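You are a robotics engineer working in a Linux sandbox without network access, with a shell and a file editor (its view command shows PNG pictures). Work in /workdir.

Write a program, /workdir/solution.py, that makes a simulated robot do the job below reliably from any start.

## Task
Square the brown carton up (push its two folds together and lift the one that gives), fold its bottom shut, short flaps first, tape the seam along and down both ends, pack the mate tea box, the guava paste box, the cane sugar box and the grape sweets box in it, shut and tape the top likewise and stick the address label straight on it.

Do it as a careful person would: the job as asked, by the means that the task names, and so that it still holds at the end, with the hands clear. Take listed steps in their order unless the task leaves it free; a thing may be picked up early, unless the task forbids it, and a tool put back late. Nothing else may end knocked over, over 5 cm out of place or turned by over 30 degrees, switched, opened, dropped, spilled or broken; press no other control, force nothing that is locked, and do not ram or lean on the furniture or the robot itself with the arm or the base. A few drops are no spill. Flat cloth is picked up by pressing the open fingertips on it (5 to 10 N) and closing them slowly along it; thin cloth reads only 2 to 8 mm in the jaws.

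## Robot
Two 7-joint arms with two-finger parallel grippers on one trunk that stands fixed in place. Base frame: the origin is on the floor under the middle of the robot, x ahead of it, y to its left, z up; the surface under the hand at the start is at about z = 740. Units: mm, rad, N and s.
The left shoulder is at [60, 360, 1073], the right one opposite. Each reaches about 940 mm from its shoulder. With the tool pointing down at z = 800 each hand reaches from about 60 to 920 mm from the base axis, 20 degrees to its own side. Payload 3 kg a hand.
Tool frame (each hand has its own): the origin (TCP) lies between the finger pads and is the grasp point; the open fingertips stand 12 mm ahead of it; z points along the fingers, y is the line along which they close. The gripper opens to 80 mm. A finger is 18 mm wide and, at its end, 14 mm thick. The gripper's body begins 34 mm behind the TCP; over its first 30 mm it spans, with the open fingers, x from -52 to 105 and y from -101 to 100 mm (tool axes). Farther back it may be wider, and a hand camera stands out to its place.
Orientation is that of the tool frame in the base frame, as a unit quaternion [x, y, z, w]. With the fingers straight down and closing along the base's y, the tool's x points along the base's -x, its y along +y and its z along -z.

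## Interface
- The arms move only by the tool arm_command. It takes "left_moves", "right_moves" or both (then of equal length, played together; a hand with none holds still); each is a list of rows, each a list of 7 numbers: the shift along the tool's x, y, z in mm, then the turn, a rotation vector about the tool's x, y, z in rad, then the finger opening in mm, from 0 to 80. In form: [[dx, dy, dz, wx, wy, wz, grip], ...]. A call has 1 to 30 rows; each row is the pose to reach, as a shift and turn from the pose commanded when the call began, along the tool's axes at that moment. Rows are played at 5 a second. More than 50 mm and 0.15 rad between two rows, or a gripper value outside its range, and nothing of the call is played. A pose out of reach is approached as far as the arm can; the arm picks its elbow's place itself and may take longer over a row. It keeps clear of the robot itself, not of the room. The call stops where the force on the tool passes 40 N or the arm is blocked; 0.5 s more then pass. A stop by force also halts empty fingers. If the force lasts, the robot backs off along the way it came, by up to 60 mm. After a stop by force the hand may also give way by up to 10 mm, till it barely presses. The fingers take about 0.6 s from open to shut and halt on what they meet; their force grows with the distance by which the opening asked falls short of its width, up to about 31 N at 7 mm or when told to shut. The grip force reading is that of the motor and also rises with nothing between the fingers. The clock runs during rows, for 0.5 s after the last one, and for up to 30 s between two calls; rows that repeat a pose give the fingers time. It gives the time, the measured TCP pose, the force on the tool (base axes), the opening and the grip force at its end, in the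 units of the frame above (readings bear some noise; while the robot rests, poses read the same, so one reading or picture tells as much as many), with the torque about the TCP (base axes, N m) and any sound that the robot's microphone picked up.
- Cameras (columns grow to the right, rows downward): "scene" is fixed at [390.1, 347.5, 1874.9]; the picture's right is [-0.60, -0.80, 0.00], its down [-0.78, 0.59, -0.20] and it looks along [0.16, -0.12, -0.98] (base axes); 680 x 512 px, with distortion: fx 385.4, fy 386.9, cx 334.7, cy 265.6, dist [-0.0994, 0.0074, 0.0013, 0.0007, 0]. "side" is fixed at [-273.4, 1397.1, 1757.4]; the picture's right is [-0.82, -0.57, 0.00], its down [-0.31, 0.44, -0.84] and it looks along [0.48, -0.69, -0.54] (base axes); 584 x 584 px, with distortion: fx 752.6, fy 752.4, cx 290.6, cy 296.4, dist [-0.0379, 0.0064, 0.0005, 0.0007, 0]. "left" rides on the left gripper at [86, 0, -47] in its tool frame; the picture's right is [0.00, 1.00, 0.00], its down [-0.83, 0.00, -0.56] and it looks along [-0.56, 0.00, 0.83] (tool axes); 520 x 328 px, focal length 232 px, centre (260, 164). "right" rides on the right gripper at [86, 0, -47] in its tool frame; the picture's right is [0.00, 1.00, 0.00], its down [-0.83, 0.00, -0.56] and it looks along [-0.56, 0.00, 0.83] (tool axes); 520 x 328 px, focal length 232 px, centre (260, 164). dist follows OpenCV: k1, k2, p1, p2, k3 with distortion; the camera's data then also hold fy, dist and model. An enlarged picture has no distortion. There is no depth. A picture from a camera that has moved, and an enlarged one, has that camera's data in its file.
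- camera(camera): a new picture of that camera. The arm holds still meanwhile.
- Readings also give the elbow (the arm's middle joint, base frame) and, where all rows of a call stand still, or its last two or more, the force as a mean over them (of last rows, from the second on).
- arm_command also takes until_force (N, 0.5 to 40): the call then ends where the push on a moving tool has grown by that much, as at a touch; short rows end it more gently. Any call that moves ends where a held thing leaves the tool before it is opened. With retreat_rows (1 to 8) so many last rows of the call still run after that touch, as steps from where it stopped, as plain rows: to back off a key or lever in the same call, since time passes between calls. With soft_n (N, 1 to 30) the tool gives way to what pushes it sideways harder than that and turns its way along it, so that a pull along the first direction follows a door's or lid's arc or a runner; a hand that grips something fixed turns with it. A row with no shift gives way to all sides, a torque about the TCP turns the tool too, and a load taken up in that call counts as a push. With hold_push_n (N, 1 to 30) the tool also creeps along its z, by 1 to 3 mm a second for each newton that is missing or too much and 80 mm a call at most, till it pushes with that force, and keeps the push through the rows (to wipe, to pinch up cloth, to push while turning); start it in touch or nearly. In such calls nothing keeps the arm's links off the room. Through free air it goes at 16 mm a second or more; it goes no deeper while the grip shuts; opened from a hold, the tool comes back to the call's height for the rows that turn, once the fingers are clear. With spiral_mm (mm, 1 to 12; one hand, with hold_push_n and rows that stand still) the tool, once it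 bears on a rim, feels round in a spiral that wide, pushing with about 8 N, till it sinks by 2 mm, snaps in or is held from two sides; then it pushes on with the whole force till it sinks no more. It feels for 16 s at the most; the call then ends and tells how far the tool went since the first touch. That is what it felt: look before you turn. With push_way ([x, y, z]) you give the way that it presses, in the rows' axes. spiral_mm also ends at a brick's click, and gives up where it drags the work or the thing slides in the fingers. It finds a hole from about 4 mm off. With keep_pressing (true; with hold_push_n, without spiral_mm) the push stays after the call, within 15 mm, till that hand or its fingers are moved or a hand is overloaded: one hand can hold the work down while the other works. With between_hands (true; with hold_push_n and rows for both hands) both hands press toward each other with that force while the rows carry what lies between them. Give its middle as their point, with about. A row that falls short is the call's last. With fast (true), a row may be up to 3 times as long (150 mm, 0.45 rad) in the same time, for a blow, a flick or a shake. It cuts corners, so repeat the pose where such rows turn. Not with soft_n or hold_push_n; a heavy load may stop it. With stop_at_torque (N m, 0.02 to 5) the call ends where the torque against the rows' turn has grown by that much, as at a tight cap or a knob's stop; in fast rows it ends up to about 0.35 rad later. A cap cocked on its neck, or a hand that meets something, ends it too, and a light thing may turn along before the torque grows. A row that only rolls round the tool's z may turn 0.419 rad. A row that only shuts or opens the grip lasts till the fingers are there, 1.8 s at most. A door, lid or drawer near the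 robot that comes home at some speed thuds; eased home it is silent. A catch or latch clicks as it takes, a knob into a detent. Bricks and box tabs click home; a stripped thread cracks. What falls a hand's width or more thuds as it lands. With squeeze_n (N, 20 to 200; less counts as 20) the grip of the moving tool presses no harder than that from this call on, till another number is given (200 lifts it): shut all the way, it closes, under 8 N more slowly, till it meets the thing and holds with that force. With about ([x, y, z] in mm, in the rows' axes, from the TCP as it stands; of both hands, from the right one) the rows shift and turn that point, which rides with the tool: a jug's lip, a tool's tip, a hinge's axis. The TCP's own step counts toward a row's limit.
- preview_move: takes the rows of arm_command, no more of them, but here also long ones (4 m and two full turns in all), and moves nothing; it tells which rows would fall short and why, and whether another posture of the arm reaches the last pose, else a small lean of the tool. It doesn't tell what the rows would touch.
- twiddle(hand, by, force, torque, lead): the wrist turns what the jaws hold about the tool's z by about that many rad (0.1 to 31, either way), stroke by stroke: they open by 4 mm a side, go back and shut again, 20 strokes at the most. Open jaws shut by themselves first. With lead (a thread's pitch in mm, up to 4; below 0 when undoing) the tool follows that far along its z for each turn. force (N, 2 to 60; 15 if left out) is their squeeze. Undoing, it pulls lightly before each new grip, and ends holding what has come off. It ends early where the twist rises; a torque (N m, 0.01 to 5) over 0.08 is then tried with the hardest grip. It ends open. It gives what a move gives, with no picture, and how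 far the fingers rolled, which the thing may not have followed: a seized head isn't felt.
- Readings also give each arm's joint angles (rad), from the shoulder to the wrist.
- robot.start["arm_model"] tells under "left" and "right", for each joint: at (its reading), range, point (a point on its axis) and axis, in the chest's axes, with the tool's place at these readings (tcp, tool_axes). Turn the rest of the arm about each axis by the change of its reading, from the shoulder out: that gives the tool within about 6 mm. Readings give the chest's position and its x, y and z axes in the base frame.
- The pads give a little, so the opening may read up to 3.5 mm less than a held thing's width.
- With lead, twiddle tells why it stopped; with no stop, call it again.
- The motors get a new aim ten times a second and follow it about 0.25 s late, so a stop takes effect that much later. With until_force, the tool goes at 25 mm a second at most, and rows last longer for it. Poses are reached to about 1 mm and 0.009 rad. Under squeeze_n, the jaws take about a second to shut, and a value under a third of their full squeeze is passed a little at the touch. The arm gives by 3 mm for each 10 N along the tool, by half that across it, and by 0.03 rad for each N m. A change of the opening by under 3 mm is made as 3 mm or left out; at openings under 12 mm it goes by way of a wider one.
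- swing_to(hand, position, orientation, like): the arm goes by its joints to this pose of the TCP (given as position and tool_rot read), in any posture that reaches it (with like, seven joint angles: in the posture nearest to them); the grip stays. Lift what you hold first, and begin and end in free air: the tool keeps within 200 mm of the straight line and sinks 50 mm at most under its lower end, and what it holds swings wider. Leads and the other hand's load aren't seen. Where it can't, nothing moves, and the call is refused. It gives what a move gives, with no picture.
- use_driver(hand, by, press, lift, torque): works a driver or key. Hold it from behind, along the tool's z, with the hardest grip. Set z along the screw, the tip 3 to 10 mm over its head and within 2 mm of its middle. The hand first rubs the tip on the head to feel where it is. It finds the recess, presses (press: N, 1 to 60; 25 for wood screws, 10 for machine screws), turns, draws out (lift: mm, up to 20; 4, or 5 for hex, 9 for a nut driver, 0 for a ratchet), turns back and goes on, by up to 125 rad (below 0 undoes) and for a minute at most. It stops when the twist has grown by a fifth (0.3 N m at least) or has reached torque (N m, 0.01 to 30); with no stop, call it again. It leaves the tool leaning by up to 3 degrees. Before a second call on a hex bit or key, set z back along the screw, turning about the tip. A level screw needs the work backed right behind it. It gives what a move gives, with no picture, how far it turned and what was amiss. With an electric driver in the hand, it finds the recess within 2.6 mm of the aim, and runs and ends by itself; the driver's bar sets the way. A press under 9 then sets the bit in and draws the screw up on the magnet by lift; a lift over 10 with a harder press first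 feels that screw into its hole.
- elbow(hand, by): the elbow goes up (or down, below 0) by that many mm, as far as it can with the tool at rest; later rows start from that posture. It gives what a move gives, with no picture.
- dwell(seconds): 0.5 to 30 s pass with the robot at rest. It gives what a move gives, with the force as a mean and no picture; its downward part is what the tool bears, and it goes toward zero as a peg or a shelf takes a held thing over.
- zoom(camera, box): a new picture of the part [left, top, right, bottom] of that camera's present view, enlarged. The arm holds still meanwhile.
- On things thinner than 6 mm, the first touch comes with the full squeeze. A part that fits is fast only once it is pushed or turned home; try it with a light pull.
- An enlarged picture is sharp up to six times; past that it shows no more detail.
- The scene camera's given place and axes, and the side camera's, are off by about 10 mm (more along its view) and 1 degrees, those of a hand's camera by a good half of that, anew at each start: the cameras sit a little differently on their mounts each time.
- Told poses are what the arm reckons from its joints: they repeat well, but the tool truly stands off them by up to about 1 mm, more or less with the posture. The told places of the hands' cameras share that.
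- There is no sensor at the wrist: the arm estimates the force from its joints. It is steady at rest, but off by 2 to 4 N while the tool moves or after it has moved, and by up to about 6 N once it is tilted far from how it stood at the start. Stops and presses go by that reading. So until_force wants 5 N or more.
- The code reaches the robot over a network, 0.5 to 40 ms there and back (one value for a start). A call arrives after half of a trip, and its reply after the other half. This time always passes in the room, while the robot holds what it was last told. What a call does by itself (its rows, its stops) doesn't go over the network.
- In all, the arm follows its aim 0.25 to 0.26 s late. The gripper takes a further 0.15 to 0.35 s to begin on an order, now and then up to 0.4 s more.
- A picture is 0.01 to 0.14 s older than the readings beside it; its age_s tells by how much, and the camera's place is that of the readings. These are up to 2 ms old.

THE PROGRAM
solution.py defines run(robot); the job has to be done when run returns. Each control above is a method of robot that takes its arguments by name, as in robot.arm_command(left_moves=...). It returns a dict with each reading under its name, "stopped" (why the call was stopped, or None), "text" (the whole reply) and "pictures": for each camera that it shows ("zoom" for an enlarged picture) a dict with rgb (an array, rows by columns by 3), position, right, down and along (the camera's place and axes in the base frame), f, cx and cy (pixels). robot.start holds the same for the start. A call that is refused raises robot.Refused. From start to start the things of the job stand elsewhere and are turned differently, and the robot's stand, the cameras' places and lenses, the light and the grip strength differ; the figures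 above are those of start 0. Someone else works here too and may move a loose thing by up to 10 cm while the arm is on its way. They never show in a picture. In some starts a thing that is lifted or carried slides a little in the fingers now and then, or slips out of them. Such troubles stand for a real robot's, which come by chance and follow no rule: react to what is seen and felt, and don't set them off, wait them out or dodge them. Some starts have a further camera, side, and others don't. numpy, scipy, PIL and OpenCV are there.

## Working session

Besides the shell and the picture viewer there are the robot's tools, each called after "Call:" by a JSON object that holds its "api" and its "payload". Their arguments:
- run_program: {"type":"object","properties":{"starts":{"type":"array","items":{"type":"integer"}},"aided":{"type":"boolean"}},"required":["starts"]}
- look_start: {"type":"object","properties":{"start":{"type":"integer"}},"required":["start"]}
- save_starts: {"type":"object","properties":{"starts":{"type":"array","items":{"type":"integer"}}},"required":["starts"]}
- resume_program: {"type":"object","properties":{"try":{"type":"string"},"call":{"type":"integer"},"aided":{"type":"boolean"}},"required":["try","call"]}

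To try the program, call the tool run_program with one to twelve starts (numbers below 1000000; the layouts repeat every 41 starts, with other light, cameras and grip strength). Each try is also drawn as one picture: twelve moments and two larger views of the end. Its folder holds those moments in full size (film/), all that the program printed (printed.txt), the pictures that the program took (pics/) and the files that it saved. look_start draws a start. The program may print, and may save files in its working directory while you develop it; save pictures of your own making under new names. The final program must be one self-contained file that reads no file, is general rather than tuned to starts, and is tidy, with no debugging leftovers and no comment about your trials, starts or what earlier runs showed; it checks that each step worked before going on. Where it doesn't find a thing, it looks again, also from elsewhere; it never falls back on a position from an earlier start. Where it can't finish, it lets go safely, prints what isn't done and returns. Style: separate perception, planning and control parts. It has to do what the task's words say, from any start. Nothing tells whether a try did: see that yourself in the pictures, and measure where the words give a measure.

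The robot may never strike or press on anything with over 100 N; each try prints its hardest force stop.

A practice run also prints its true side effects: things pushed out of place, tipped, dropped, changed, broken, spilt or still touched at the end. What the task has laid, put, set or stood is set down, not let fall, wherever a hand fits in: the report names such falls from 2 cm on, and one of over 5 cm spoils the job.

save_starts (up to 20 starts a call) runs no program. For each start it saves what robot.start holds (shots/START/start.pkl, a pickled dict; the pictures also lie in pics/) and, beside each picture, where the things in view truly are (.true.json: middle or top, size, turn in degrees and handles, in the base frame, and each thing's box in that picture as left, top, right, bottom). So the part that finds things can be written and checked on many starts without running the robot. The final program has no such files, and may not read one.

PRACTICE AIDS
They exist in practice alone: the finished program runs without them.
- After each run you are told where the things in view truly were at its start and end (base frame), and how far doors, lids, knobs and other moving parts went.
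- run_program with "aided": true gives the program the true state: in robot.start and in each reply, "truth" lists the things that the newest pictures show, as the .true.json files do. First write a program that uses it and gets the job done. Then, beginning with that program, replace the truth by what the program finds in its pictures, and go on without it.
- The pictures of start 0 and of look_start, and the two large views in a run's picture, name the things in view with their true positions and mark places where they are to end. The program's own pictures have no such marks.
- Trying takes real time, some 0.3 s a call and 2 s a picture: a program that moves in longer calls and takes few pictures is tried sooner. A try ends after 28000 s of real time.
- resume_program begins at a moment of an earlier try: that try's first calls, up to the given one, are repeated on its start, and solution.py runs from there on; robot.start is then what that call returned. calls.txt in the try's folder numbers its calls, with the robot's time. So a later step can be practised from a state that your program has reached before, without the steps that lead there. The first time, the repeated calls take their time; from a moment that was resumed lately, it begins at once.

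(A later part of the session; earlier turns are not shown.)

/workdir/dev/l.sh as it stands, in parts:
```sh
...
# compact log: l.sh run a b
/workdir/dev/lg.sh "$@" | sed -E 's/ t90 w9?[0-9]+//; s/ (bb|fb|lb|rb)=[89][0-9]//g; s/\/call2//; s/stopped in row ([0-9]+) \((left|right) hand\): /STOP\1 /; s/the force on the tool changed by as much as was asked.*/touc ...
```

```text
truly, at the end (base frame, mm): brown carton middle [649.0, -77.0, 802.0], turned -99.0 degrees; mate tea box middle [551.0, -133.0, 766.0], turned 168.0 degrees; brown carton inside top [573.0, -66.0, 748.0], turned -99.0 degrees; guava paste box middle [563.0, -53.0, 762.0], turned -9.0 degrees; cane sugar box middle [561.0, -64.0, 794.0], turned 171.0 degrees; grape sweets box middle [560.0, -64.0, 825.0], turned 171.0 degrees; address label middle [541.0, -53.0, 865.0], turned -9.0 degrees; label feeder middle [620.0, -570.0, 777.0], turned -100.0 degrees
truly, parts that move: brown carton back wall turns from 90 (shut) to 0 (open) degrees: 178 at the start, 45 to 178 on the way, 88.5 at the end; brown carton right wall turns from 90 (shut) to 0 (open) degrees: 2 at the start, 2 to 135 on the way, 91.5 at the end; brown carton back bottom flap turns from 90 (shut) to 0 (open) degrees: 0 at the start, -2.3 to 90.3 on the way, 90 at the end; brown carton right bottom flap turns from 90 (shut) to 0 (open) degrees: -0 at the start, -0 to 150.2 on the way, 89.7 at the end; brown carton back top flap turns from 90 (shut) to 0 (open) degrees: 0 at the start, -93 to 90.5 on the way, 90.4 at the end; brown carton left wall turns from 90 (shut) to 0 (open) degrees: 2 at the start, 2 to 135 on the way, 91.5 at the end; brown carton left top flap turns from 90 (shut) to 0 (open) degrees: 0 at the start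, 0 to 154.2 on the way, 93.3 at the end; brown carton left bottom flap turns from 90 (shut) to 0 (open) degrees: 0 at the start, 0 to 150.2 on the way, 89.7 at the end
packing the grape sweets box: the grape sweets box seems to have been moved
packing the grape sweets box: stopped in row 12 (left hand): the held thing left the tool; the commanded pose is now the measured one
taping the top: the tape does not run along the seam and down both ends
Done.

start 29: the program ran to its end; ended at 887 s after 553 calls; force stops 0; side effects: none; picture: runs/080_start29/film.png
truly, at the start (base frame, mm): brown carton middle [668.0, 25.0, 742.0], turned -89.0 degrees; mate tea box middle [591.0, 247.0, 759.0], turned 34.0 degrees; brown carton inside top [613.0, 24.0, 818.0], turned -89.0 degrees; guava paste box middle [543.0, 362.0, 757.0], turned 153.0 degrees; cane sugar box middle [723.0, 267.0, 755.0], turned 118.0 degrees; grape sweets box middle [808.0, 394.0, 756.0], turned -78.0 degrees; address label middle [577.0, -478.0, 815.0], turned -95.0 degrees; brown carton back bottom flap middle [571.0, -126.0, 751.0], turned to 0.0 degrees (shut 90.0, open 0.0); brown carton right bottom flap middle [575.0, -161.0, 744.0], turned to -0.0 degrees (shut 90.0, open 0.0); brown carton back wall middle [670.0, -125.0, 751.0], turned to 178.0 degrees (shut 90.0, open 0.0); brown carton front bottom flap middle [569.0, 24.0, 742.0], turned to 0.0 degrees (shut 90.0, open 0.0); brown carton right wall middle [670.0, -160.0, 744.0], turned to 2.0 degrees (shut 90.0, open 0.0); brown carton left bottom flap middle [572.0, 59.0, 748.0], turned to 0.0 degrees (shut 90.0, open 0.0); brown carton left wall middle [667.0, 60.0, 748.0], turned to 2.0 degrees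 (shut 90.0, open 0.0); table football ball middle [697.0, 446.0, 763.0], turned 177.0 degrees; brown carton back top flap middle [768.0, -124.0, 751.0], turned to 0.0 degrees (shut 90.0, open 0.0)
truly, at the end (base frame, mm): brown carton middle [653.0, 11.0, 802.0], turned -92.0 degrees; mate tea box middle [565.0, -69.0, 766.0], turned -2.0 degrees; brown carton inside top [577.0, 13.0, 748.0], turned -92.0 degrees; guava paste box middle [565.0, 21.0, 762.0], turned 178.0 degrees; cane sugar box middle [566.0, 11.0, 794.0], turned -1.0 degrees; grape sweets box middle [565.0, 11.0, 825.0], turned -180.0 degrees; address label middle [546.0, 17.0, 865.0], turned -2.0 degrees; label feeder middle [603.0, -480.0, 777.0], turned -95.0 degrees
truly, parts that move: brown carton back bottom flap turns from 90 (shut) to 0 (open) degrees: 0 at the start, -2.4 to 90.3 on the way, 90 at the end; brown carton right bottom flap turns from 90 (shut) to 0 (open) degrees: -0 at the start, -0 to 152.5 on the way, 89.7 at the end; brown carton back wall turns from 90 (shut) to 0 (open) degrees: 178 at the start, 45 to 178 on the way, 90.6 at the end; brown carton front bottom flap turns from 90 (shut) to 0 (open) degrees: 0 at the start, 0 to 90.5 on the way, 90 at the end; brown carton right wall turns from 90 (shut) to 0 (open) degrees: 2 at the start, 2 to 135 on the way, 89.4 at the end; brown carton left bottom flap turns from 90 (shut) to 0 (open) degrees: 0 at the start, 0 to 149.2 on the way, 89.7 at the end; brown carton left wall turns from 90 (shut) to 0 (open) degrees: 2 at the start, 2 to 135 on the way, 89.4 at the end; brown carton back top flap turns from 90 (shut) to 0 (open) degrees: 0 at the start, -92.8 to 90.6 on the way, 90.6 at the end
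packing the mate tea box: the mate tea box seems to have been moved
Done.

start 47: the program ran to its end; ended at 976 s after 595 calls; force stops 0; side effects: none; picture: runs/080_start47/film.png
truly, at the start (base frame, mm): brown carton middle [681.0, 109.0, 742.0], turned -80.0 degrees; mate tea box middle [639.0, 297.0, 759.0], turned 6.0 degrees; brown carton inside top [628.0, 99.0, 818.0], turned -80.0 degrees; guava paste box middle [625.0, 383.0, 757.0], turned -13.0 degrees; cane sugar box middle [903.0, 258.0, 755.0], turned 90.0 degrees; grape sweets box middle [775.0, 323.0, 756.0], turned 1.0 degrees; address label middle [610.0, -445.0, 815.0], turned -93.0 degrees; table football ball middle [631.0, 518.0, 763.0], turned 177.0 degrees; small wooden dish middle [635.0, 523.0, 754.0], turned -97.0 degrees; brown carton left bottom flap middle [582.0, 127.0, 748.0], turned to 0.0 degrees (shut 90.0, open 0.0); brown carton back bottom flap middle [611.0, -56.0, 751.0], turned to 0.0 degrees (shut 90.0, open 0.0); brown carton right bottom flap middle [621.0, -90.0, 744.0], turned to -0.0 degrees (shut 90.0, open 0.0); brown carton left wall middle [675.0, 144.0, 748.0], turned to 2.0 degrees (shut 90.0, open 0.0); brown carton front bottom flap middle [584.0, 91.0, 742.0], turned to 0.0 degrees (shut 90.0, open 0.0); brown carton back wall middle [708.0, -38.0, 751.0], turned to 178.0 degrees (shut 90.0, open 0.0); brown carton left top flap middle [768.0, 161.0, 748.0], turned to 0.0 degrees (shut 90.0, open 0.0)
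truly, at the end (base frame, mm): brown carton middle [715.0, 20.0, 802.0], turned -89.0 degrees; mate tea box middle [625.0, -58.0, 766.0], turned 1.0 degrees; brown carton inside top [638.0, 18.0, 748.0], turned -89.0 degrees; guava paste box middle [627.0, 24.0, 762.0], turned 2.0 degrees; cane sugar box middle [624.0, 14.0, 794.0], turned -1.0 degrees; grape sweets box middle [628.0, 11.0, 825.0], turned -178.0 degrees; address label middle [606.0, 18.0, 865.0], turned 1.0 degrees; table football ball middle [631.0, 518.0, 763.0], turned 177.0 degrees; label feeder middle [636.0, -446.0, 777.0], turned -93.0 degrees; small wooden dish middle [635.0, 523.0, 754.0], turned -97.0 degrees
truly, parts that move: brown carton left bottom flap turns from 90 (shut) to 0 (open) degrees: 0 at the start, 0 to 153.7 on the way, 89.7 at the end; brown carton back bottom flap turns from 90 (shut) to 0 (open) degrees: 0 at the start, -2.5 to 90.3 on the way, 90 at the end; brown carton right bottom flap turns from 90 (shut) to 0 (open) degrees: -0 at the start, -0 to 148 on the way, 89.7 at the end; brown carton left wall turns from 90 (shut) to 0 (open) degrees: 2 at the start, 2 to 135 on the way, 87.4 at the end; brown carton front bottom flap turns from 90 (shut) to 0 (open) degrees: 0 at the start, 0 to 90.4 on the way, 90 at the end; brown carton back wall turns from 90 (shut) to 0 (open) degrees: 178 at the start, 45 to 178 on the way, 92.6 at the end; brown carton left top flap turns from 90 (shut) to 0 (open) degrees: 0 at the start, 0 to 154 on the way, 93.1 at the end; brown carton right wall turns from 90 (shut) to 0 (open) degrees: 2 at the start, 2 to 135 on the way, 87.4 at the end
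taping the bottom: stopped in row 10 (right hand): the held thing left the tool; the commanded pose is now the measured one
packing the mate tea box: stopped in row 4 (left hand): the held thing left the tool; the commanded pose is now the measured one
packing the cane sugar box: stopped in row 4 (left hand): the held thing left the tool; the commanded pose is now the measured one
Done.

start 68: the program ran to its end; ended at 876 s after 534 calls; force stops 1, the hardest at 40 N; side effects: none; picture: runs/080_start68/film.png
truly, at the start (base frame, mm): brown carton middle [586.0, 108.0, 742.0], turned 13.0 degrees; mate tea box middle [512.0, 327.0, 759.0], turned -61.0 degrees; brown carton inside top [598.0, 55.0, 818.0], turned 13.0 degrees; guava paste box middle [551.0, 512.0, 757.0], turned -28.0 degrees; cane sugar box middle [634.0, 339.0, 755.0], turned 122.0 degrees; grape sweets box middle [777.0, 540.0, 756.0], turned 113.0 degrees; address label middle [604.0, -333.0, 815.0], turned -86.0 degrees; brown carton left bottom flap middle [574.0, 7.0, 748.0], turned to 0.0 degrees (shut 90.0, open 0.0); brown carton front bottom flap middle [609.0, 12.0, 742.0], turned to 0.0 degrees (shut 90.0, open 0.0); brown carton left wall middle [552.0, 100.0, 748.0], turned to 2.0 degrees (shut 90.0, open 0.0); brown carton left top flap middle [530.0, 192.0, 748.0], turned to 0.0 degrees (shut 90.0, open 0.0); brown carton front top flap middle [563.0, 204.0, 742.0], turned to 0.0 degrees (shut 90.0, open 0.0); red tape gun middle [682.0, -117.0, 769.0], turned 23.0 degrees; table football ball middle [564.0, 638.0, 763.0], turned -159.0 degrees; brown carton back bottom flap middle [754.0, 46.0, 751.0], turned to 0.0 degrees (shut 90.0, open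 0.0); brown carton back top flap middle [709.0, 239.0, 751.0], turned to 0.0 degrees (shut 90.0, open 0.0)
truly, at the end (base frame, mm): brown carton middle [621.0, 56.0, 802.0], turned -87.0 degrees; mate tea box middle [535.0, -27.0, 766.0], turned 177.0 degrees; brown carton inside top [544.0, 52.0, 748.0], turned -87.0 degrees; guava paste box middle [533.0, 58.0, 762.0], turned 4.0 degrees; cane sugar box middle [533.0, 46.0, 794.0], turned 4.0 degrees; grape sweets box middle [533.0, 47.0, 825.0], turned 3.0 degrees; address label middle [511.0, 54.0, 865.0], turned 3.0 degrees; table football ball middle [564.0, 638.0, 763.0], turned -159.0 degrees; small wooden dish middle [565.0, 644.0, 754.0], turned -73.0 degrees
truly, parts that move: brown carton left bottom flap turns from 90 (shut) to 0 (open) degrees: 0 at the start, 0 to 153.7 on the way, 89.7 at the end; brown carton front bottom flap turns from 90 (shut) to 0 (open) degrees: 0 at the start, 0 to 90.5 on the way, 90 at the end; brown carton left wall turns from 90 (shut) to 0 (open) degrees: 2 at the start, 2 to 135 on the way, 88.4 at the end; brown carton left top flap turns from 90 (shut) to 0 (open) degrees: 0 at the start, 0 to 153 on the way, 92.6 at the end; brown carton front top flap turns from 90 (shut) to 0 (open) degrees: 0 at the start, -92.2 to 90.4 on the way, 90.4 at the end; brown carton back bottom flap turns from 90 (shut) to 0 (open) degrees: 0 at the start, -2.3 to 90.4 on the way, 90 at the end; brown carton back top flap turns from 90 (shut) to 0 (open) degrees: 0 at the start, -92.1 to 90.6 on the way, 90.5 at the end; brown carton back wall turns from 90 (shut) to 0 (open) degrees: 178 at the start, 45 to 178 on the way, 91.6 at the end
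Done.

start 35: the program ran to its end; ended at 877 s after 553 calls; force stops 1, the hardest at 40 N; side effects: none; picture: runs/080_start35/film.png
truly, at the start (base frame, mm): brown carton middle [602.0, 33.0, 742.0], turned -64.0 degrees; mate tea box middle [524.0, 244.0, 759.0], turned -157.0 degrees; brown carton inside top [553.0, 8.0, 818.0], turned -64.0 degrees; guava paste box middle [556.0, 349.0, 757.0], turned -2.0 degrees; cane sugar box middle [663.0, 317.0, 755.0], turned -72.0 degrees; grape sweets box middle [766.0, 371.0, 756.0], turned 61.0 degrees; address label middle [708.0, -497.0, 815.0], turned -111.0 degrees; brown carton back bottom flap middle [580.0, -146.0, 751.0], turned to 0.0 degrees (shut 90.0, open 0.0); brown carton back wall middle [669.0, -102.0, 751.0], turned to 178.0 degrees (shut 90.0, open 0.0); brown carton right bottom flap middle [599.0, -175.0, 744.0], turned to -0.0 degrees (shut 90.0, open 0.0); brown carton front bottom flap middle [513.0, -11.0, 742.0], turned to 0.0 degrees (shut 90.0, open 0.0); red tape gun middle [655.0, -296.0, 769.0], turned 7.0 degrees; brown carton back top flap middle [757.0, -58.0, 751.0], turned to 0.0 degrees (shut 90.0, open 0.0); brown carton left bottom flap middle [501.0, 22.0, 748.0], turned to 0.0 degrees (shut 90.0, open 0.0); table football ball middle [594.0, 455.0, 763.0], turned -179.0 degrees; brown carton left wall middle [586.0, 64.0, 748.0], turned to 2.0 degrees (shut 90.0, open 0.0)
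truly, at the end (base frame, mm): brown carton middle [649.0, -6.0, 802.0], turned -93.0 degrees; mate tea box middle [558.0, -83.0, 766.0], turned -5.0 degrees; brown carton inside top [573.0, -3.0, 748.0], turned -93.0 degrees; guava paste box middle [561.0, 4.0, 762.0], turned -3.0 degrees; cane sugar box middle [560.0, -6.0, 794.0], turned -3.0 degrees; grape sweets box middle [560.0, -6.0, 825.0], turned 177.0 degrees; address label middle [543.0, 4.0, 865.0], turned -3.0 degrees; table football ball middle [594.0, 455.0, 763.0], turned -179.0 degrees; small wooden dish middle [597.0, 460.0, 754.0], turned -93.0 degrees
truly, parts that move: brown carton back bottom flap turns from 90 (shut) to 0 (open) degrees: 0 at the start, -2.2 to 90.4 on the way, 90 at the end; brown carton back wall turns from 90 (shut) to 0 (open) degrees: 178 at the start, 45 to 178 on the way, 91.5 at the end; brown carton right bottom flap turns from 90 (shut) to 0 (open) degrees: -0 at the start, -0 to 150.6 on the way, 89.7 at the end; brown carton front bottom flap turns from 90 (shut) to 0 (open) degrees: 0 at the start, 0 to 90.4 on the way, 90 at the end; brown carton back top flap turns from 90 (shut) to 0 (open) degrees: 0 at the start, -92.7 to 90.5 on the way, 90.5 at the end; brown carton left bottom flap turns from 90 (shut) to 0 (open) degrees: 0 at the start, 0 to 150.4 on the way, 89.7 at the end; brown carton left wall turns from 90 (shut) to 0 (open) degrees: 2 at the start, 2 to 135 on the way, 88.5 at the end; brown carton left top flap turns from 90 (shut) to 0 (open) degrees: 0 at the start, 0 to 154.9 on the way, 93.8 at the end
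packing the guava paste box: the guava paste box seems to have been moved
Done.

start 77: the program ran to its end; ended at 888 s after 560 calls; force stops 0; side effects: none; picture: runs/080_start77/film.png
truly, at the start (base frame, mm): brown carton middle [646.0, 162.0, 742.0], turned -75.0 degrees; mate tea box middle [473.0, 315.0, 759.0], turned -105.0 degrees; brown carton inside top [593.0, 149.0, 818.0], turned -75.0 degrees; guava paste box middle [456.0, 436.0, 757.0], turned 153.0 degrees; cane sugar box middle [593.0, 363.0, 755.0], turned 92.0 degrees; grape sweets box middle [806.0, 332.0, 756.0], turned -156.0 degrees; address label middle [503.0, -375.0, 815.0], turned -93.0 degrees; brown carton back bottom flap middle [588.0, -8.0, 751.0], turned to 0.0 degrees (shut 90.0, open 0.0); brown carton left bottom flap middle [545.0, 173.0, 748.0], turned to 0.0 degrees (shut 90.0, open 0.0); brown carton right bottom flap middle [600.0, -41.0, 744.0], turned to -0.0 degrees (shut 90.0, open 0.0); brown carton left wall middle [637.0, 196.0, 748.0], turned to 2.0 degrees (shut 90.0, open 0.0); table football ball middle [643.0, 571.0, 763.0], turned 163.0 degrees; brown carton front bottom flap middle [550.0, 138.0, 742.0], turned to 0.0 degrees (shut 90.0, open 0.0); small wooden dish middle [648.0, 575.0, 754.0], turned -111.0 degrees; red tape gun middle [689.0, -166.0, 769.0], turned 13.0 degrees; brown carton back wall middle [684.0, 17.0, 751.0], turned to 178.0 degrees (shut 90.0, open 0.0)
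truly, at the end (base frame, mm): brown carton middle [650.0, 58.0, 802.0], turned -86.0 degrees; mate tea box middle [565.0, -25.0, 766.0], turned 178.0 degrees; brown carton inside top [573.0, 54.0, 748.0], turned -86.0 degrees; guava paste box middle [560.0, 61.0, 762.0], turned -177.0 degrees; cane sugar box middle [562.0, 50.0, 794.0], turned 4.0 degrees; grape sweets box middle [561.0, 50.0, 825.0], turned 3.0 degrees; address label middle [541.0, 56.0, 865.0], turned 3.0 degrees; label feeder middle [529.0, -377.0, 777.0], turned -93.0 degrees; table football ball middle [643.0, 571.0, 763.0], turned 163.0 degrees; small wooden dish middle [648.0, 575.0, 754.0], turned -111.0 degrees
truly, parts that move: brown carton back bottom flap turns from 90 (shut) to 0 (open) degrees: 0 at the start, -2.4 to 90.3 on the way, 90 at the end; brown carton left bottom flap turns from 90 (shut) to 0 (open) degrees: 0 at the start, 0 to 150.4 on the way, 89.7 at the end; brown carton right bottom flap turns from 90 (shut) to 0 (open) degrees: -0 at the start, -0 to 149.8 on the way, 89.7 at the end; brown carton left wall turns from 90 (shut) to 0 (open) degrees: 2 at the start, 2 to 135 on the way, 89.5 at the end; brown carton front bottom flap turns from 90 (shut) to 0 (open) degrees: 0 at the start, 0 to 90.4 on the way, 90 at the end; brown carton back wall turns from 90 (shut) to 0 (open) degrees: 178 at the start, 45 to 178 on the way, 90.5 at the end; brown carton left top flap turns from 90 (shut) to 0 (open) degrees: 0 at the start, 0 to 151.5 on the way, 91.6 at the end; brown carton front top flap turns from 90 (shut) to 0 (open) degrees: 0 at the start, -91.1 to 90.4 on the way, 90.3 at the end
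taping the top: stopped in row 14 (right hand): the held thing left the tool; the commanded pose is now the measured one
Done.

start 37: the program ran to its end; ended at 1003 s after 644 calls; force stops 0; side effects: none; picture: runs/080_start37/film.png
truly, at the start (base frame, mm): brown carton middle [743.0, 55.0, 742.0], turned -94.0 degrees; mate tea box middle [527.0, 261.0, 759.0], turned -3.0 degrees; brown carton inside top [688.0, 59.0, 818.0], turned -94.0 degrees; guava paste box middle [581.0, 362.0, 757.0], turned 178.0 degrees; cane sugar box middle [725.0, 231.0, 755.0], turned 17.0 degrees; grape sweets box middle [716.0, 384.0, 756.0], turned 46.0 degrees; address label middle [725.0, -505.0, 815.0], turned -99.0 degrees; table football ball middle [588.0, 440.0, 763.0], turned -173.0 degrees; brown carton back bottom flap middle [633.0, -87.0, 751.0], turned to 0.0 degrees (shut 90.0, open 0.0); small wooden dish middle [591.0, 446.0, 754.0], turned -87.0 degrees; red tape gun middle [666.0, -279.0, 769.0], turned 16.0 degrees; brown carton back wall middle [732.0, -94.0, 751.0], turned to 178.0 degrees (shut 90.0, open 0.0); brown carton front bottom flap middle [644.0, 62.0, 742.0], turned to 0.0 degrees (shut 90.0, open 0.0); brown carton left bottom flap middle [651.0, 97.0, 748.0], turned to 0.0 degrees (shut 90.0, open 0.0); brown carton back top flap middle [830.0, -102.0, 751.0], turned to 0.0 degrees (shut 90.0, open 0.0)
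truly, at the end (base frame, mm): brown carton middle [651.0, 8.0, 802.0], turned -91.0 degrees; mate tea box middle [563.0, -73.0, 766.0], turned -1.0 degrees; guava paste box middle [560.0, 17.0, 760.0], turned -180.0 degrees; cane sugar box middle [563.0, 8.0, 792.0], turned -1.0 degrees; grape sweets box middle [564.0, 8.0, 823.0], turned 0.0 degrees; address label middle [544.0, 14.0, 865.0], turned -1.0 degrees; table football ball middle [588.0, 440.0, 763.0], turned -173.0 degrees; small wooden dish middle [591.0, 446.0, 754.0], turned -87.0 degrees
truly, parts that move: brown carton back bottom flap turns from 90 (shut) to 0 (open) degrees: 0 at the start, -2.4 to 90.4 on the way, 90 at the end; brown carton back wall turns from 90 (shut) to 0 (open) degrees: 178 at the start, 45 to 178 on the way, 90.4 at the end; brown carton front bottom flap turns from 90 (shut) to 0 (open) degrees: 0 at the start, 0 to 90.6 on the way, 90 at the end; brown carton left bottom flap turns from 90 (shut) to 0 (open) degrees: 0 at the start, 0 to 155.1 on the way, 90.9 at the end; brown carton back top flap turns from 90 (shut) to 0 (open) degrees: 0 at the start, -93.6 to 90.6 on the way, 90.5 at the end; brown carton right bottom flap turns from 90 (shut) to 0 (open) degrees: -0 at the start, -0 to 147.8 on the way, 89.9 at the end; brown carton left wall turns from 90 (shut) to 0 (open) degrees: 2 at the start, 2 to 135 on the way, 89.6 at the end; brown carton left top flap turns from 90 (shut) to 0 (open) degrees: 0 at the start, 0 to 154 on the way, 93.2 at the end
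taping the bottom: stopped in row 9 (right hand): the held thing left the tool; the commanded pose is now the measured one
taping the bottom: stopped in row 14 (right hand): the held thing left the tool; the commanded pose is now the measured one
taping the bottom: stopped in row 13 (right hand): the held thing left the tool; the commanded pose is now the measured one
Done.

start 38: the program ran to its end; ended at 868 s after 526 calls; force stops 0; side effects: none; picture: runs/080_start38/film.png
truly, at the start (base frame, mm): brown carton middle [611.0, 165.0, 742.0], turned 14.0 degrees; mate tea box middle [515.0, 379.0, 759.0], turned 119.0 degrees; brown carton inside top [624.0, 112.0, 818.0], turned 14.0 degrees; guava paste box middle [514.0, 534.0, 757.0], turned -75.0 degrees; cane sugar box middle [683.0, 388.0, 755.0], turned -18.0 degrees; grape sweets box middle [723.0, 560.0, 756.0], turned -149.0 degrees; address label middle [544.0, -389.0, 815.0], turned -82.0 degrees; brown carton left top flap middle [555.0, 249.0, 748.0], turned to 0.0 degrees (shut 90.0, open 0.0); brown carton front top flap middle [588.0, 261.0, 742.0], turned to 0.0 degrees (shut 90.0, open 0.0); brown carton left bottom flap middle [600.0, 64.0, 748.0], turned to 0.0 degrees (shut 90.0, open 0.0); table football ball middle [612.0, 535.0, 763.0], turned -177.0 degrees; small wooden dish middle [616.0, 540.0, 754.0], turned -91.0 degrees; brown carton left wall middle [577.0, 156.0, 748.0], turned to 2.0 degrees (shut 90.0, open 0.0); brown carton front bottom flap middle [635.0, 69.0, 742.0], turned to 0.0 degrees (shut 90.0, open 0.0); red tape gun middle [686.0, -174.0, 769.0], turned 15.0 degrees
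truly, at the end (base frame, mm): brown carton middle [651.0, 46.0, 802.0], turned -86.0 degrees; mate tea box middle [566.0, -39.0, 766.0], turned -1.0 degrees; brown carton inside top [575.0, 41.0, 748.0], turned -86.0 degrees; guava paste box middle [565.0, 46.0, 762.0], turned -176.0 degrees; cane sugar box middle [566.0, 36.0, 794.0], turned 4.0 degrees; grape sweets box middle [564.0, 34.0, 825.0], turned 4.0 degrees; address label middle [544.0, 43.0, 865.0], turned 3.0 degrees; table football ball middle [612.0, 535.0, 763.0], turned -177.0 degrees; small wooden dish middle [616.0, 540.0, 754.0], turned -91.0 degrees; label feeder middle [569.0, -385.0, 777.0], turned -82.0 degrees
truly, parts that move: brown carton left top flap turns from 90 (shut) to 0 (open) degrees: 0 at the start, 0 to 149.8 on the way, 90.6 at the end; brown carton front top flap turns from 90 (shut) to 0 (open) degrees: 0 at the start, -91.8 to 90.4 on the way, 90.3 at the end; brown carton left bottom flap turns from 90 (shut) to 0 (open) degrees: 0 at the start, 0 to 151.9 on the way, 89.7 at the end; brown carton left wall turns from 90 (shut) to 0 (open) degrees: 2 at the start, 2 to 135 on the way, 88.4 at the end; brown carton front bottom flap turns from 90 (shut) to 0 (open) degrees: 0 at the start, 0 to 90.4 on the way, 90 at the end; brown carton back top flap turns from 90 (shut) to 0 (open) degrees: 0 at the start, -92.5 to 90.4 on the way, 90.4 at the end; brown carton back wall turns from 90 (shut) to 0 (open) degrees: 178 at the start, 45 to 178 on the way, 91.6 at the end; brown carton back bottom flap turns from 90 (shut) to 0 (open) degrees: 0 at the start, -2.2 to 90.4 on the way, 90 at the end
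Done.

start 41: the program ran to its end; ended at 879 s after 526 calls; force stops 0; side effects: none; picture: runs/080_start41/film.png
truly, at the start (base frame, mm): brown carton middle [575.0, 155.0, 742.0], turned -90.0 degrees; mate tea box middle [506.0, 385.0, 759.0], turned -136.0 degrees; brown carton inside top [520.0, 155.0, 818.0], turned -90.0 degrees; guava paste box middle [439.0, 528.0, 757.0], turned 87.0 degrees; cane sugar box middle [619.0, 355.0, 755.0], turned -63.0 degrees; grape sweets box middle [719.0, 391.0, 756.0], turned 103.0 degrees; address label middle [565.0, -370.0, 815.0], turned -90.0 degrees; brown carton back wall middle [575.0, 5.0, 751.0], turned to 178.0 degrees (shut 90.0, open 0.0); brown carton right wall middle [575.0, -30.0, 744.0], turned to 2.0 degrees (shut 90.0, open 0.0); brown carton back bottom flap middle [476.0, 5.0, 751.0], turned to 0.0 degrees (shut 90.0, open 0.0); brown carton right bottom flap middle [480.0, -30.0, 744.0], turned to -0.0 degrees (shut 90.0, open 0.0); table football ball middle [557.0, 554.0, 763.0], turned -176.0 degrees; brown carton back top flap middle [674.0, 5.0, 751.0], turned to 0.0 degrees (shut 90.0, open 0.0); brown carton right top flap middle [670.0, -30.0, 744.0], turned to -0.0 degrees (shut 90.0, open 0.0); small wooden dish middle [560.0, 560.0, 754.0], turned -90.0 degrees; red tape gun middle [614.0, -218.0, 769.0], turned 5.0 degrees
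truly, at the end (base frame, mm): brown carton middle [651.0, 22.0, 802.0], turned -89.0 degrees; mate tea box middle [564.0, -57.0, 766.0], turned 175.0 degrees; brown carton inside top [574.0, 21.0, 748.0], turned -89.0 degrees; guava paste box middle [565.0, 30.0, 762.0], turned -180.0 degrees; cane sugar box middle [564.0, 19.0, 794.0], turned -177.0 degrees; grape sweets box middle [562.0, 19.0, 825.0], turned 3.0 degrees; address label middle [545.0, 27.0, 865.0], turned 1.0 degrees; table football ball middle [557.0, 554.0, 763.0], turned -176.0 degrees; small wooden dish middle [560.0, 560.0, 754.0], turned -90.0 degrees; label feeder middle [591.0, -370.0, 777.0], turned -90.0 degrees
truly, parts that move: brown carton back wall turns from 90 (shut) to 0 (open) degrees: 178 at the start, 45 to 178 on the way, 90.3 at the end; brown carton right wall turns from 90 (shut) to 0 (open) degrees: 2 at the start, 2 to 135 on the way, 89.7 at the end; brown carton back bottom flap turns from 90 (shut) to 0 (open) degrees: 0 at the start, -2.4 to 90.4 on the way, 90 at the end; brown carton right bottom flap turns from 90 (shut) to 0 (open) degrees: -0 at the start, -0 to 149.3 on the way, 89.7 at the end; brown carton back top flap turns from 90 (shut) to 0 (open) degrees: 0 at the start, -91.3 to 90.5 on the way, 90.4 at the end; brown carton right top flap turns from 90 (shut) to 0 (open) degrees: -0 at the start, -0 to 148.9 on the way, 91.9 at the end; brown carton left wall turns from 90 (shut) to 0 (open) degrees: 2 at the start, 2 to 135 on the way, 89.7 at the end; brown carton left bottom flap turns from 90 (shut) to 0 (open) degrees: 0 at the start, 0 to 153.4 on the way, 89.7 at the end
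Done.
```

```bash
cd /workdir; awk '/== 14/,0' runs/080_start31/log.txt | sed -E 's/q\[[^]]*\]//g; s/ (bb|fb|lb|rb)=[89][0-9]//g; s/ +/ /g; s/; the commanded pose.*//' | grep -v "cam \|preview" | cut -c1-260 | head -90
```

```text
== 14 taping the top (after call 414)
 is_taped -> False
#416 658s hold_carton/travel L[ 633 87 1130] F[ 0.1 0.7 -0.8] w72 | C[712 28 802] y-88 t90 w88 bt=46 ft=46 lt=92 rt=93 
#417 660s hold_carton/travel L[633 87 936] F[0.5 1.7 0.6] w72 | C[712 28 802] y-88 t90 w88 bt=46 ft=46 lt=92 rt=93 
#418 662s tape/hold_carton L[635 88 883] F[ 0.3 3.1 12.4] w72 | C[712 28 802] y-88 t90 w88 bt=85 ft=84 lt=92 rt=93 
#419 663s tape/hold_carton L[635 88 879] F[-2. 3.2 18.5] w71 | C[712 28 802] y-88 t90 w88 bt=90 ft=90 lt=92 rt=93 
#421 664s look_from/travel R[ 615 -167 1130] F[-0.5 0. 1.5] w80 | C[712 28 802] y-88 t90 w88 bt=90 ft=90 lt=92 rt=93 
 carton [635.7 22.4 1.7] skew 0.2 [89.2 91.6 90.2 90. ] sup 0.91/436 moved [ 0.4 -0.8 -0.2] err[ 0.4 -3.1 0.3] -0.3 | C[712 28 802] y-88 t90 w88 bt=90 ft=90 lt=92 rt=93
#424 666s look_from/travel R[ 700 -338 1130] F[-1.5 0.5 1.3] w80 | C[712 28 802] y-88 t90 w88 bt=90 ft=90 lt=92 rt=93 
 locate red [ 732.3 -262.3 5.5] score 0.83 sup 0.96/152 red tape gun err[ 0.3 -0.3] 0.5
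#427 669s take_gun/travel R[ 790 -257 1130] F[-0.6 -0.1 0.7] w50 | C[712 28 802] y-88 t90 w88 bt=90 ft=90 lt=92 rt=93 
#428 672s take_gun/travel R[ 791 -257 816] F[-0.8 1. 0.1] w50 | C[712 28 802] y-88 t90 w88 bt=90 ft=90 lt=92 rt=93 
 locate red [ 731.9 -261.5 5.2] score 0.00 sup 0.78/250 red tape gun err[-0.1 0.5] 0.2
#430 674s tape/take_gun R[ 792 -257 771] F[-2. 0. 0.5] w50 | C[712 28 802] y-88 t90 w88 bt=90 ft=90 lt=92 rt=93 
#431 676s take_gun/grip R[ 791 -257 771] F[-1.4 1. 0.1] w22 | C[712 28 802] y-88 t90 w88 bt=90 ft=90 lt=92 rt=93 GUN droop 0 dx -0 dz -0 f32
 angle pitch 30 of [30.]
#432 680s tape/take_gun R[ 719 -264 862] F[ 1.4 2. -2.8] w22 | C[712 28 802] y-88 t90 w88 bt=90 ft=90 lt=92 rt=93 GUN droop -1 dx -0 dz 0 f32
#434 682s lay_tape/bring R[ 708 -316 890] F[-0.5 1.5 2.9] w0 | C[712 27 802] y-88 t90 w88 bt=85 ft=85 lt=92 rt=93 stopped in row 8 (right hand): the held thing left the tool
#435 684s withdraw_gun/release_carton L[634 88 948] F[-0.1 1.5 -2.3] w72 | C[712 28 802] y-88 t90 w88 bt=53 ft=53 lt=92 rt=93 
#436 686s travel/rise L[ 635 87 1146] F[ 0.7 1.6 -1. ] w72 | C[712 28 802] y-88 t90 w88 bt=53 ft=53 lt=92 rt=93 
 sync left [1.5 0.1 8.2] 0.3
#438 689s park/travel L[ 440 571 1138] F[-0.2 0.5 -1.2] w72 | C[712 28 802] y-88 t90 w88 bt=53 ft=53 lt=92 rt=93 
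 SETBACK stopped in row 8 (right hand): the held thing left the tool
#439 690s _run_module_as_main/stand_back L[ 440 571 1177] F[ 0.8 0.2 -2.3] w72 | C[712 28 802] y-88 t90 w88 bt=53 ft=53 lt=92 rt=93 
#440 692s _run_module_as_main/stand_back R[ 708 -316 931] F[1.8 1.6 1.7] w0 | C[712 28 802] y-88 t90 w88 bt=53 ft=53 lt=92 rt=93 
#441 694s stand_back/rise R[ 677 -319 1164] F[0.3 2.2 2.6] w0 | C[712 28 802] y-88 t90 w88 bt=53 ft=53 lt=92 rt=93 
#444 697s look_from/travel L[ 616 213 1130] F[ 0.2 0.5 -1.2] w80 R[ 616 -168 1130] F[0.2 0.4 1. ] w80 | C[712 28 802] y-88 t90 w88 bt=53 ft=53 lt=92 rt=93 
 carton [635.2 23.2 1.7] skew 0.2 [91.1 91. 90.3 90.2] sup 0.71/741 moved [-0.4 0.8 -0. ] err[ 0. -2.3 0.3] -0.3 | C[712 28 802] y-88 t90 w88 bt=53 ft=53 lt=92 rt=93
== 14 taping the top (after call 446)
 is_taped -> False
#448 700s hold_carton/travel L[ 633 88 1130] F[ 0.6 1.7 -0.6] w71 | C[712 28 802] y-88 t90 w88 bt=53 ft=53 lt=92 rt=93 
#449 702s hold_carton/travel L[634 88 936] F[ 1.5 1.4 -0.1] w71 | C[712 28 802] y-88 t90 w88 bt=53 ft=53 lt=92 rt=93 
#450 704s tape/hold_carton L[635 88 883] F[ 0.4 0.5 10.8] w70 | C[712 28 802] y-88 t90 w88 bt=86 ft=85 lt=92 rt=93 
#451 706s tape/hold_carton L[636 88 879] F[-0.6 0.9 19.6] w72 | C[712 28 802] y-88 t90 w88 bt=90 ft=90 lt=92 rt=93 
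#453 706s look_from/travel R[ 615 -167 1130] F[-0.2 0.3 1.2] w80 | C[712 28 802] y-88 t90 w88 bt=90 ft=90 lt=92 rt=93 
 carton [635.6 22.5 1.7] skew 0.2 [89. 91.5 90.2 90. ] sup 0.92/436 moved [ 0.3 -0.7 0. ] err[ 0.3 -2.9 0.3] -0.3 | C[712 28 802] y-88 t90 w88 bt=90 ft=90 lt=92 rt=93
#456 708s look_from/travel R[ 699 -339 1130] F[-1.3 1.7 1.3] w80 | C[712 28 802] y-88 t90 w88 bt=90 ft=90 lt=92 rt=93 
 locate red [ 616.5 -382.4 11.1] score 0.83 sup 0.96/187 red tape gun err[ 1.5 -0.4] 0.1
#459 710s look_from/travel R[ 684 -448 1130] F[-0.1 0.9 1.7] w80 | C[712 28 802] y-88 t90 w88 bt=90 ft=90 lt=92 rt=93 
 locate red [ 616.4 -382.5 10.9] score 0.84 sup 0.95/148 red tape gun err[ 1.4 -0.5] -0.1
#462 714s take_gun/travel R[ 672 -362 1143] F[-0.5 0. 1. ] w50 | C[712 28 802] y-88 t90 w88 bt=90 ft=90 lt=92 rt=93 
#463 716s take_gun/travel R[ 673 -362 815] F[-0.8 0.3 1.7] w50 | C[712 28 802] y-88 t90 w88 bt=90 ft=90 lt=92 rt=93 
 locate red [ 613.2 -382. 11.1] score 0.00 sup 0.49/176 red tape gun err[-1.8 0. ] 0.1
#465 718s tape/take_gun R[ 674 -368 774] F[-5. 8.5 8.4] w49 | C[712 28 802] y-88 t90 w88 bt=90 ft=90 lt=92 rt=93 
#466 719s take_gun/grip R[ 675 -371 775] F[-1.4 2.5 10.2] w23 | C[712 28 802] y-88 t90 w88 bt=86 ft=84 lt=92 rt=93 stopped in row 1 (right hand): the force on the tool passed its limit at 40 N (the readings are from after the stop)
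#467 721s take_gun/grip R[ 674 -372 775] F[-0.8 3.4 8.7] w23 | C[712 28 802] y-88 t90 w88 bt=82 ft=79 lt=92 rt=93 stopped in row 2 (right hand): the held thing left the tool
 angle pitch 30 of [30.]
#468 724s tape/take_gun R[ 602 -383 859] F[ 0.6 4.5 -1.7] w22 | C[712 28 802] y-88 t90 w88 bt=82 ft=79 lt=92 rt=93 GUN droop -1 dx 1 dz -1 f32
#470 730s lay_tape/bring R[ 634 -460 1004] F[ 1.2 2.4 -2.9] w22 | C[712 28 802] y-88 t90 w88 bt=83 ft=79 lt=92 rt=93 GUN droop 0 dx 2 dz -1 f32
#471 735s lay_tape/bring R[ 641 -250 972] F[ 0.7 0.5 -4.1] w22 | C[712 28 802] y-88 t90 w88 bt=82 ft=79 lt=92 rt=93 GUN droop -0 dx 1 dz -1 f32
 seat [0. 0. 0.] 0.4
 angle right end 32 of [32.]
#473 737s catches/roll R[ 641 -231 946] F[ 1. 1.1 -4.3] w22 | C[712 28 802] y-88 t90 w88 bt=82 ft=79 lt=92 rt=93 GUN droop 0 dx 2 dz -1 f32
 seat [0. 0. 0.] -0.0
#475 739s catches/roll R[ 641 -216 945] F[ 1.3 -5.2 -4.1] w22 | C[712 28 802] y-89 t90 w88 bt=82 ft=79 lt=92 rt=93 GUN droop 0 dx 1 dz -1 f32 heard: rip
#476 741s catches/roll R[ 641 -212 981] F[ 0.4 -5. -5.1] w23 | C[712 28 802] y-89 t90 w88 bt=82 ft=79 lt=92 rt=93 GUN droop 0 dx 2 dz -1 f32 heard: rip
#477 742s catches/roll R[ 641 -223 984] F[ 1.2 1.2 -5.2] w22 | C[712 28 802] y-89 t90 w88 bt=82 ft=79 lt=92 rt=93 GUN droop 0 dx 2 dz -1 f32
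#478 747s lay_tape/roll R[ 639 -131 1048] F[ 2.2 -4.6 -4. ] w23 | C[712 28 802] y-89 t90 w88 bt=83 ft=79 lt=92 rt=93 GUN droop -0 dx 3 dz -1 f32
#479 749s lay_tape/roll R[ 638 -115 1042] F[ 0.5 -4.7 -4.6] w23 | C[712 28 802] y-89 t90 w88 bt=82 ft=79 lt=92 rt=93 GUN droop -0 dx 3 dz -1 f32 heard: rip
#480 752s lay_tape/roll R[ 637 -70 1032] F[ 1. -7.5 -3.4] w30 | C[712 29 802] y-89 t90 w88 bt=82 ft=79 lt=92 rt=93 
 MOVED mate tea box [623.0, -48.0, 766.0] [619.0, 36.0, 766.0] -6.0
 MOVED guava paste box [623.0, 33.0, 762.0] [621.0, 116.0, 762.0] 1.0
 MOVED cane sugar box [623.0, 23.0, 794.0] [621.0, 107.0, 794.0] 1.0
#481 753s lay_tape/release_carton L[637 88 953] F[-0.6 0.9 -2. ] w71 | C[709 112 802] y-90 t90 w88 bt=53 ft=53 lt=92 rt=93 GUN droop 1 dx 12 dz -2 f32
#482 755s travel/rise L[ 634 86 1150] F[-0.4 0.7 0.2] w71 | C[709 112 802] y-90 t90 w88 bt=53 ft=53 lt=92 rt=93 GUN droop 1 dx 12 dz -2 f32
 sync left [ 0.7 -0.9 12. ] 0.7
#484 758s park/travel L[ 440 570 1138] F[ 0.4 -1.5 -1.5] w71 | C[709 112 802] y-90 t90 w88 bt=53 ft=53 lt=92 rt=93 GUN droop 1 dx 11 dz -1 f32
 MOVED mate tea box [619.0, 36.0, 766.0] [616.0, 106.0, 766.0] -6.0
 MOVED guava paste box [621.0, 116.0, 762.0] [619.0, 186.0, 762.0] 0.0
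 MOVED cane sugar box [621.0, 107.0, 794.0] [618.0, 177.0, 794.0] 1.0
 MOVED grape sweets box [620.0, 106.0, 825.0] [618.0, 176.0, 825.0] -179.0
#485 762s lay_tape/roll R[ 633 52 1037] F[ 0.2 -2.9 -4.1] w22 | C[707 181 802] y-90 t90 w88 bt=53 ft=53 lt=92 rt=93 GUN droop 1 dx 11 dz -2 f32
 MOVED mate tea box [616.0, 106.0, 766.0] [615.0, 173.0, 766.0] -6.0
 MOVED guava paste box [619.0, 186.0, 762.0] [617.0, 255.0, 762.0] 1.0
 MOVED cane sugar box [618.0, 177.0, 794.0] [616.0, 245.0, 794.0] 1.0
 MOVED grape sweets box [618.0, 176.0, 825.0] [615.0, 245.0, 825.0] -179.0
#486 766s lay_tape/roll R[ 630 159 1034] F[ 0.1 -2. -4.3] w22 | C[705 251 802] y-89 t90 w88 bt=53 ft=52 lt=92 rt=93 GUN droop 0 dx 12 dz -1 f32
 MOVED mate tea box [615.0, 173.0, 766.0] [617.0, 190.0, 766.0] -3.0
 MOVED guava paste box [617.0, 255.0, 762.0] [615.0, 272.0, 762.0] 3.0
 MOVED cane sugar box [616.0, 245.0, 794.0] [615.0, 262.0, 794.0] 4.0
 MOVED grape sweets box [615.0, 245.0, 825.0] [614.0, 262.0, 825.0] -176.0
#487 770s lay_tape/roll R[627 251 993] F[ 1.3 -1.9 -2.4] w22 | C[703 272 802] y-87 t90 w88 bt=53 ft=66 lt=92 rt=93 GUN droop 0 dx 12 dz -1 f32 heard: snap
 MOVED mate tea box [617.0, 190.0, 766.0] [616.0, 194.0, 766.0] -3.0
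 MOVED guava paste box [615.0, 272.0, 762.0] [614.0, 276.0, 762.0] 3.0
 MOVED cane sugar box [615.0, 262.0, 794.0] [614.0, 266.0, 794.0] 4.0
 MOVED grape sweets box [614.0, 262.0, 825.0] [613.0, 266.0, 825.0] -176.0
#488 774s lay_tape/roll R[631 308 964] F[ 0.4 -0.5 1.8] w22 | C[702 276 802] y-87 t90 w88 bt=90 ft=63 lt=92 rt=94 stopped in row 16 (right hand): the force on the tool passed its limit at 47 N (the readings are from after the stop)
#489 776s lay_tape/roll R[630 310 964] F[ 3.1 -12.3 33.7] w22 | C[702 276 802] y-87 t90 w88 bt=91 ft=60 lt=92 rt=95 GUN droop 1 dx 11 dz -1 f32
 angle left end -75 of [-75.]
#490 777s lay_tape/roll R[631 311 964] F[2.3 0.4 2.5] w22 | C[702 276 802] y-87 t90 w88 bt=90 ft=60 lt=92 rt=94 stopped in row 2 (right hand): the force on the tool passed its limit at 52 N (the readings are from after the stop)
```

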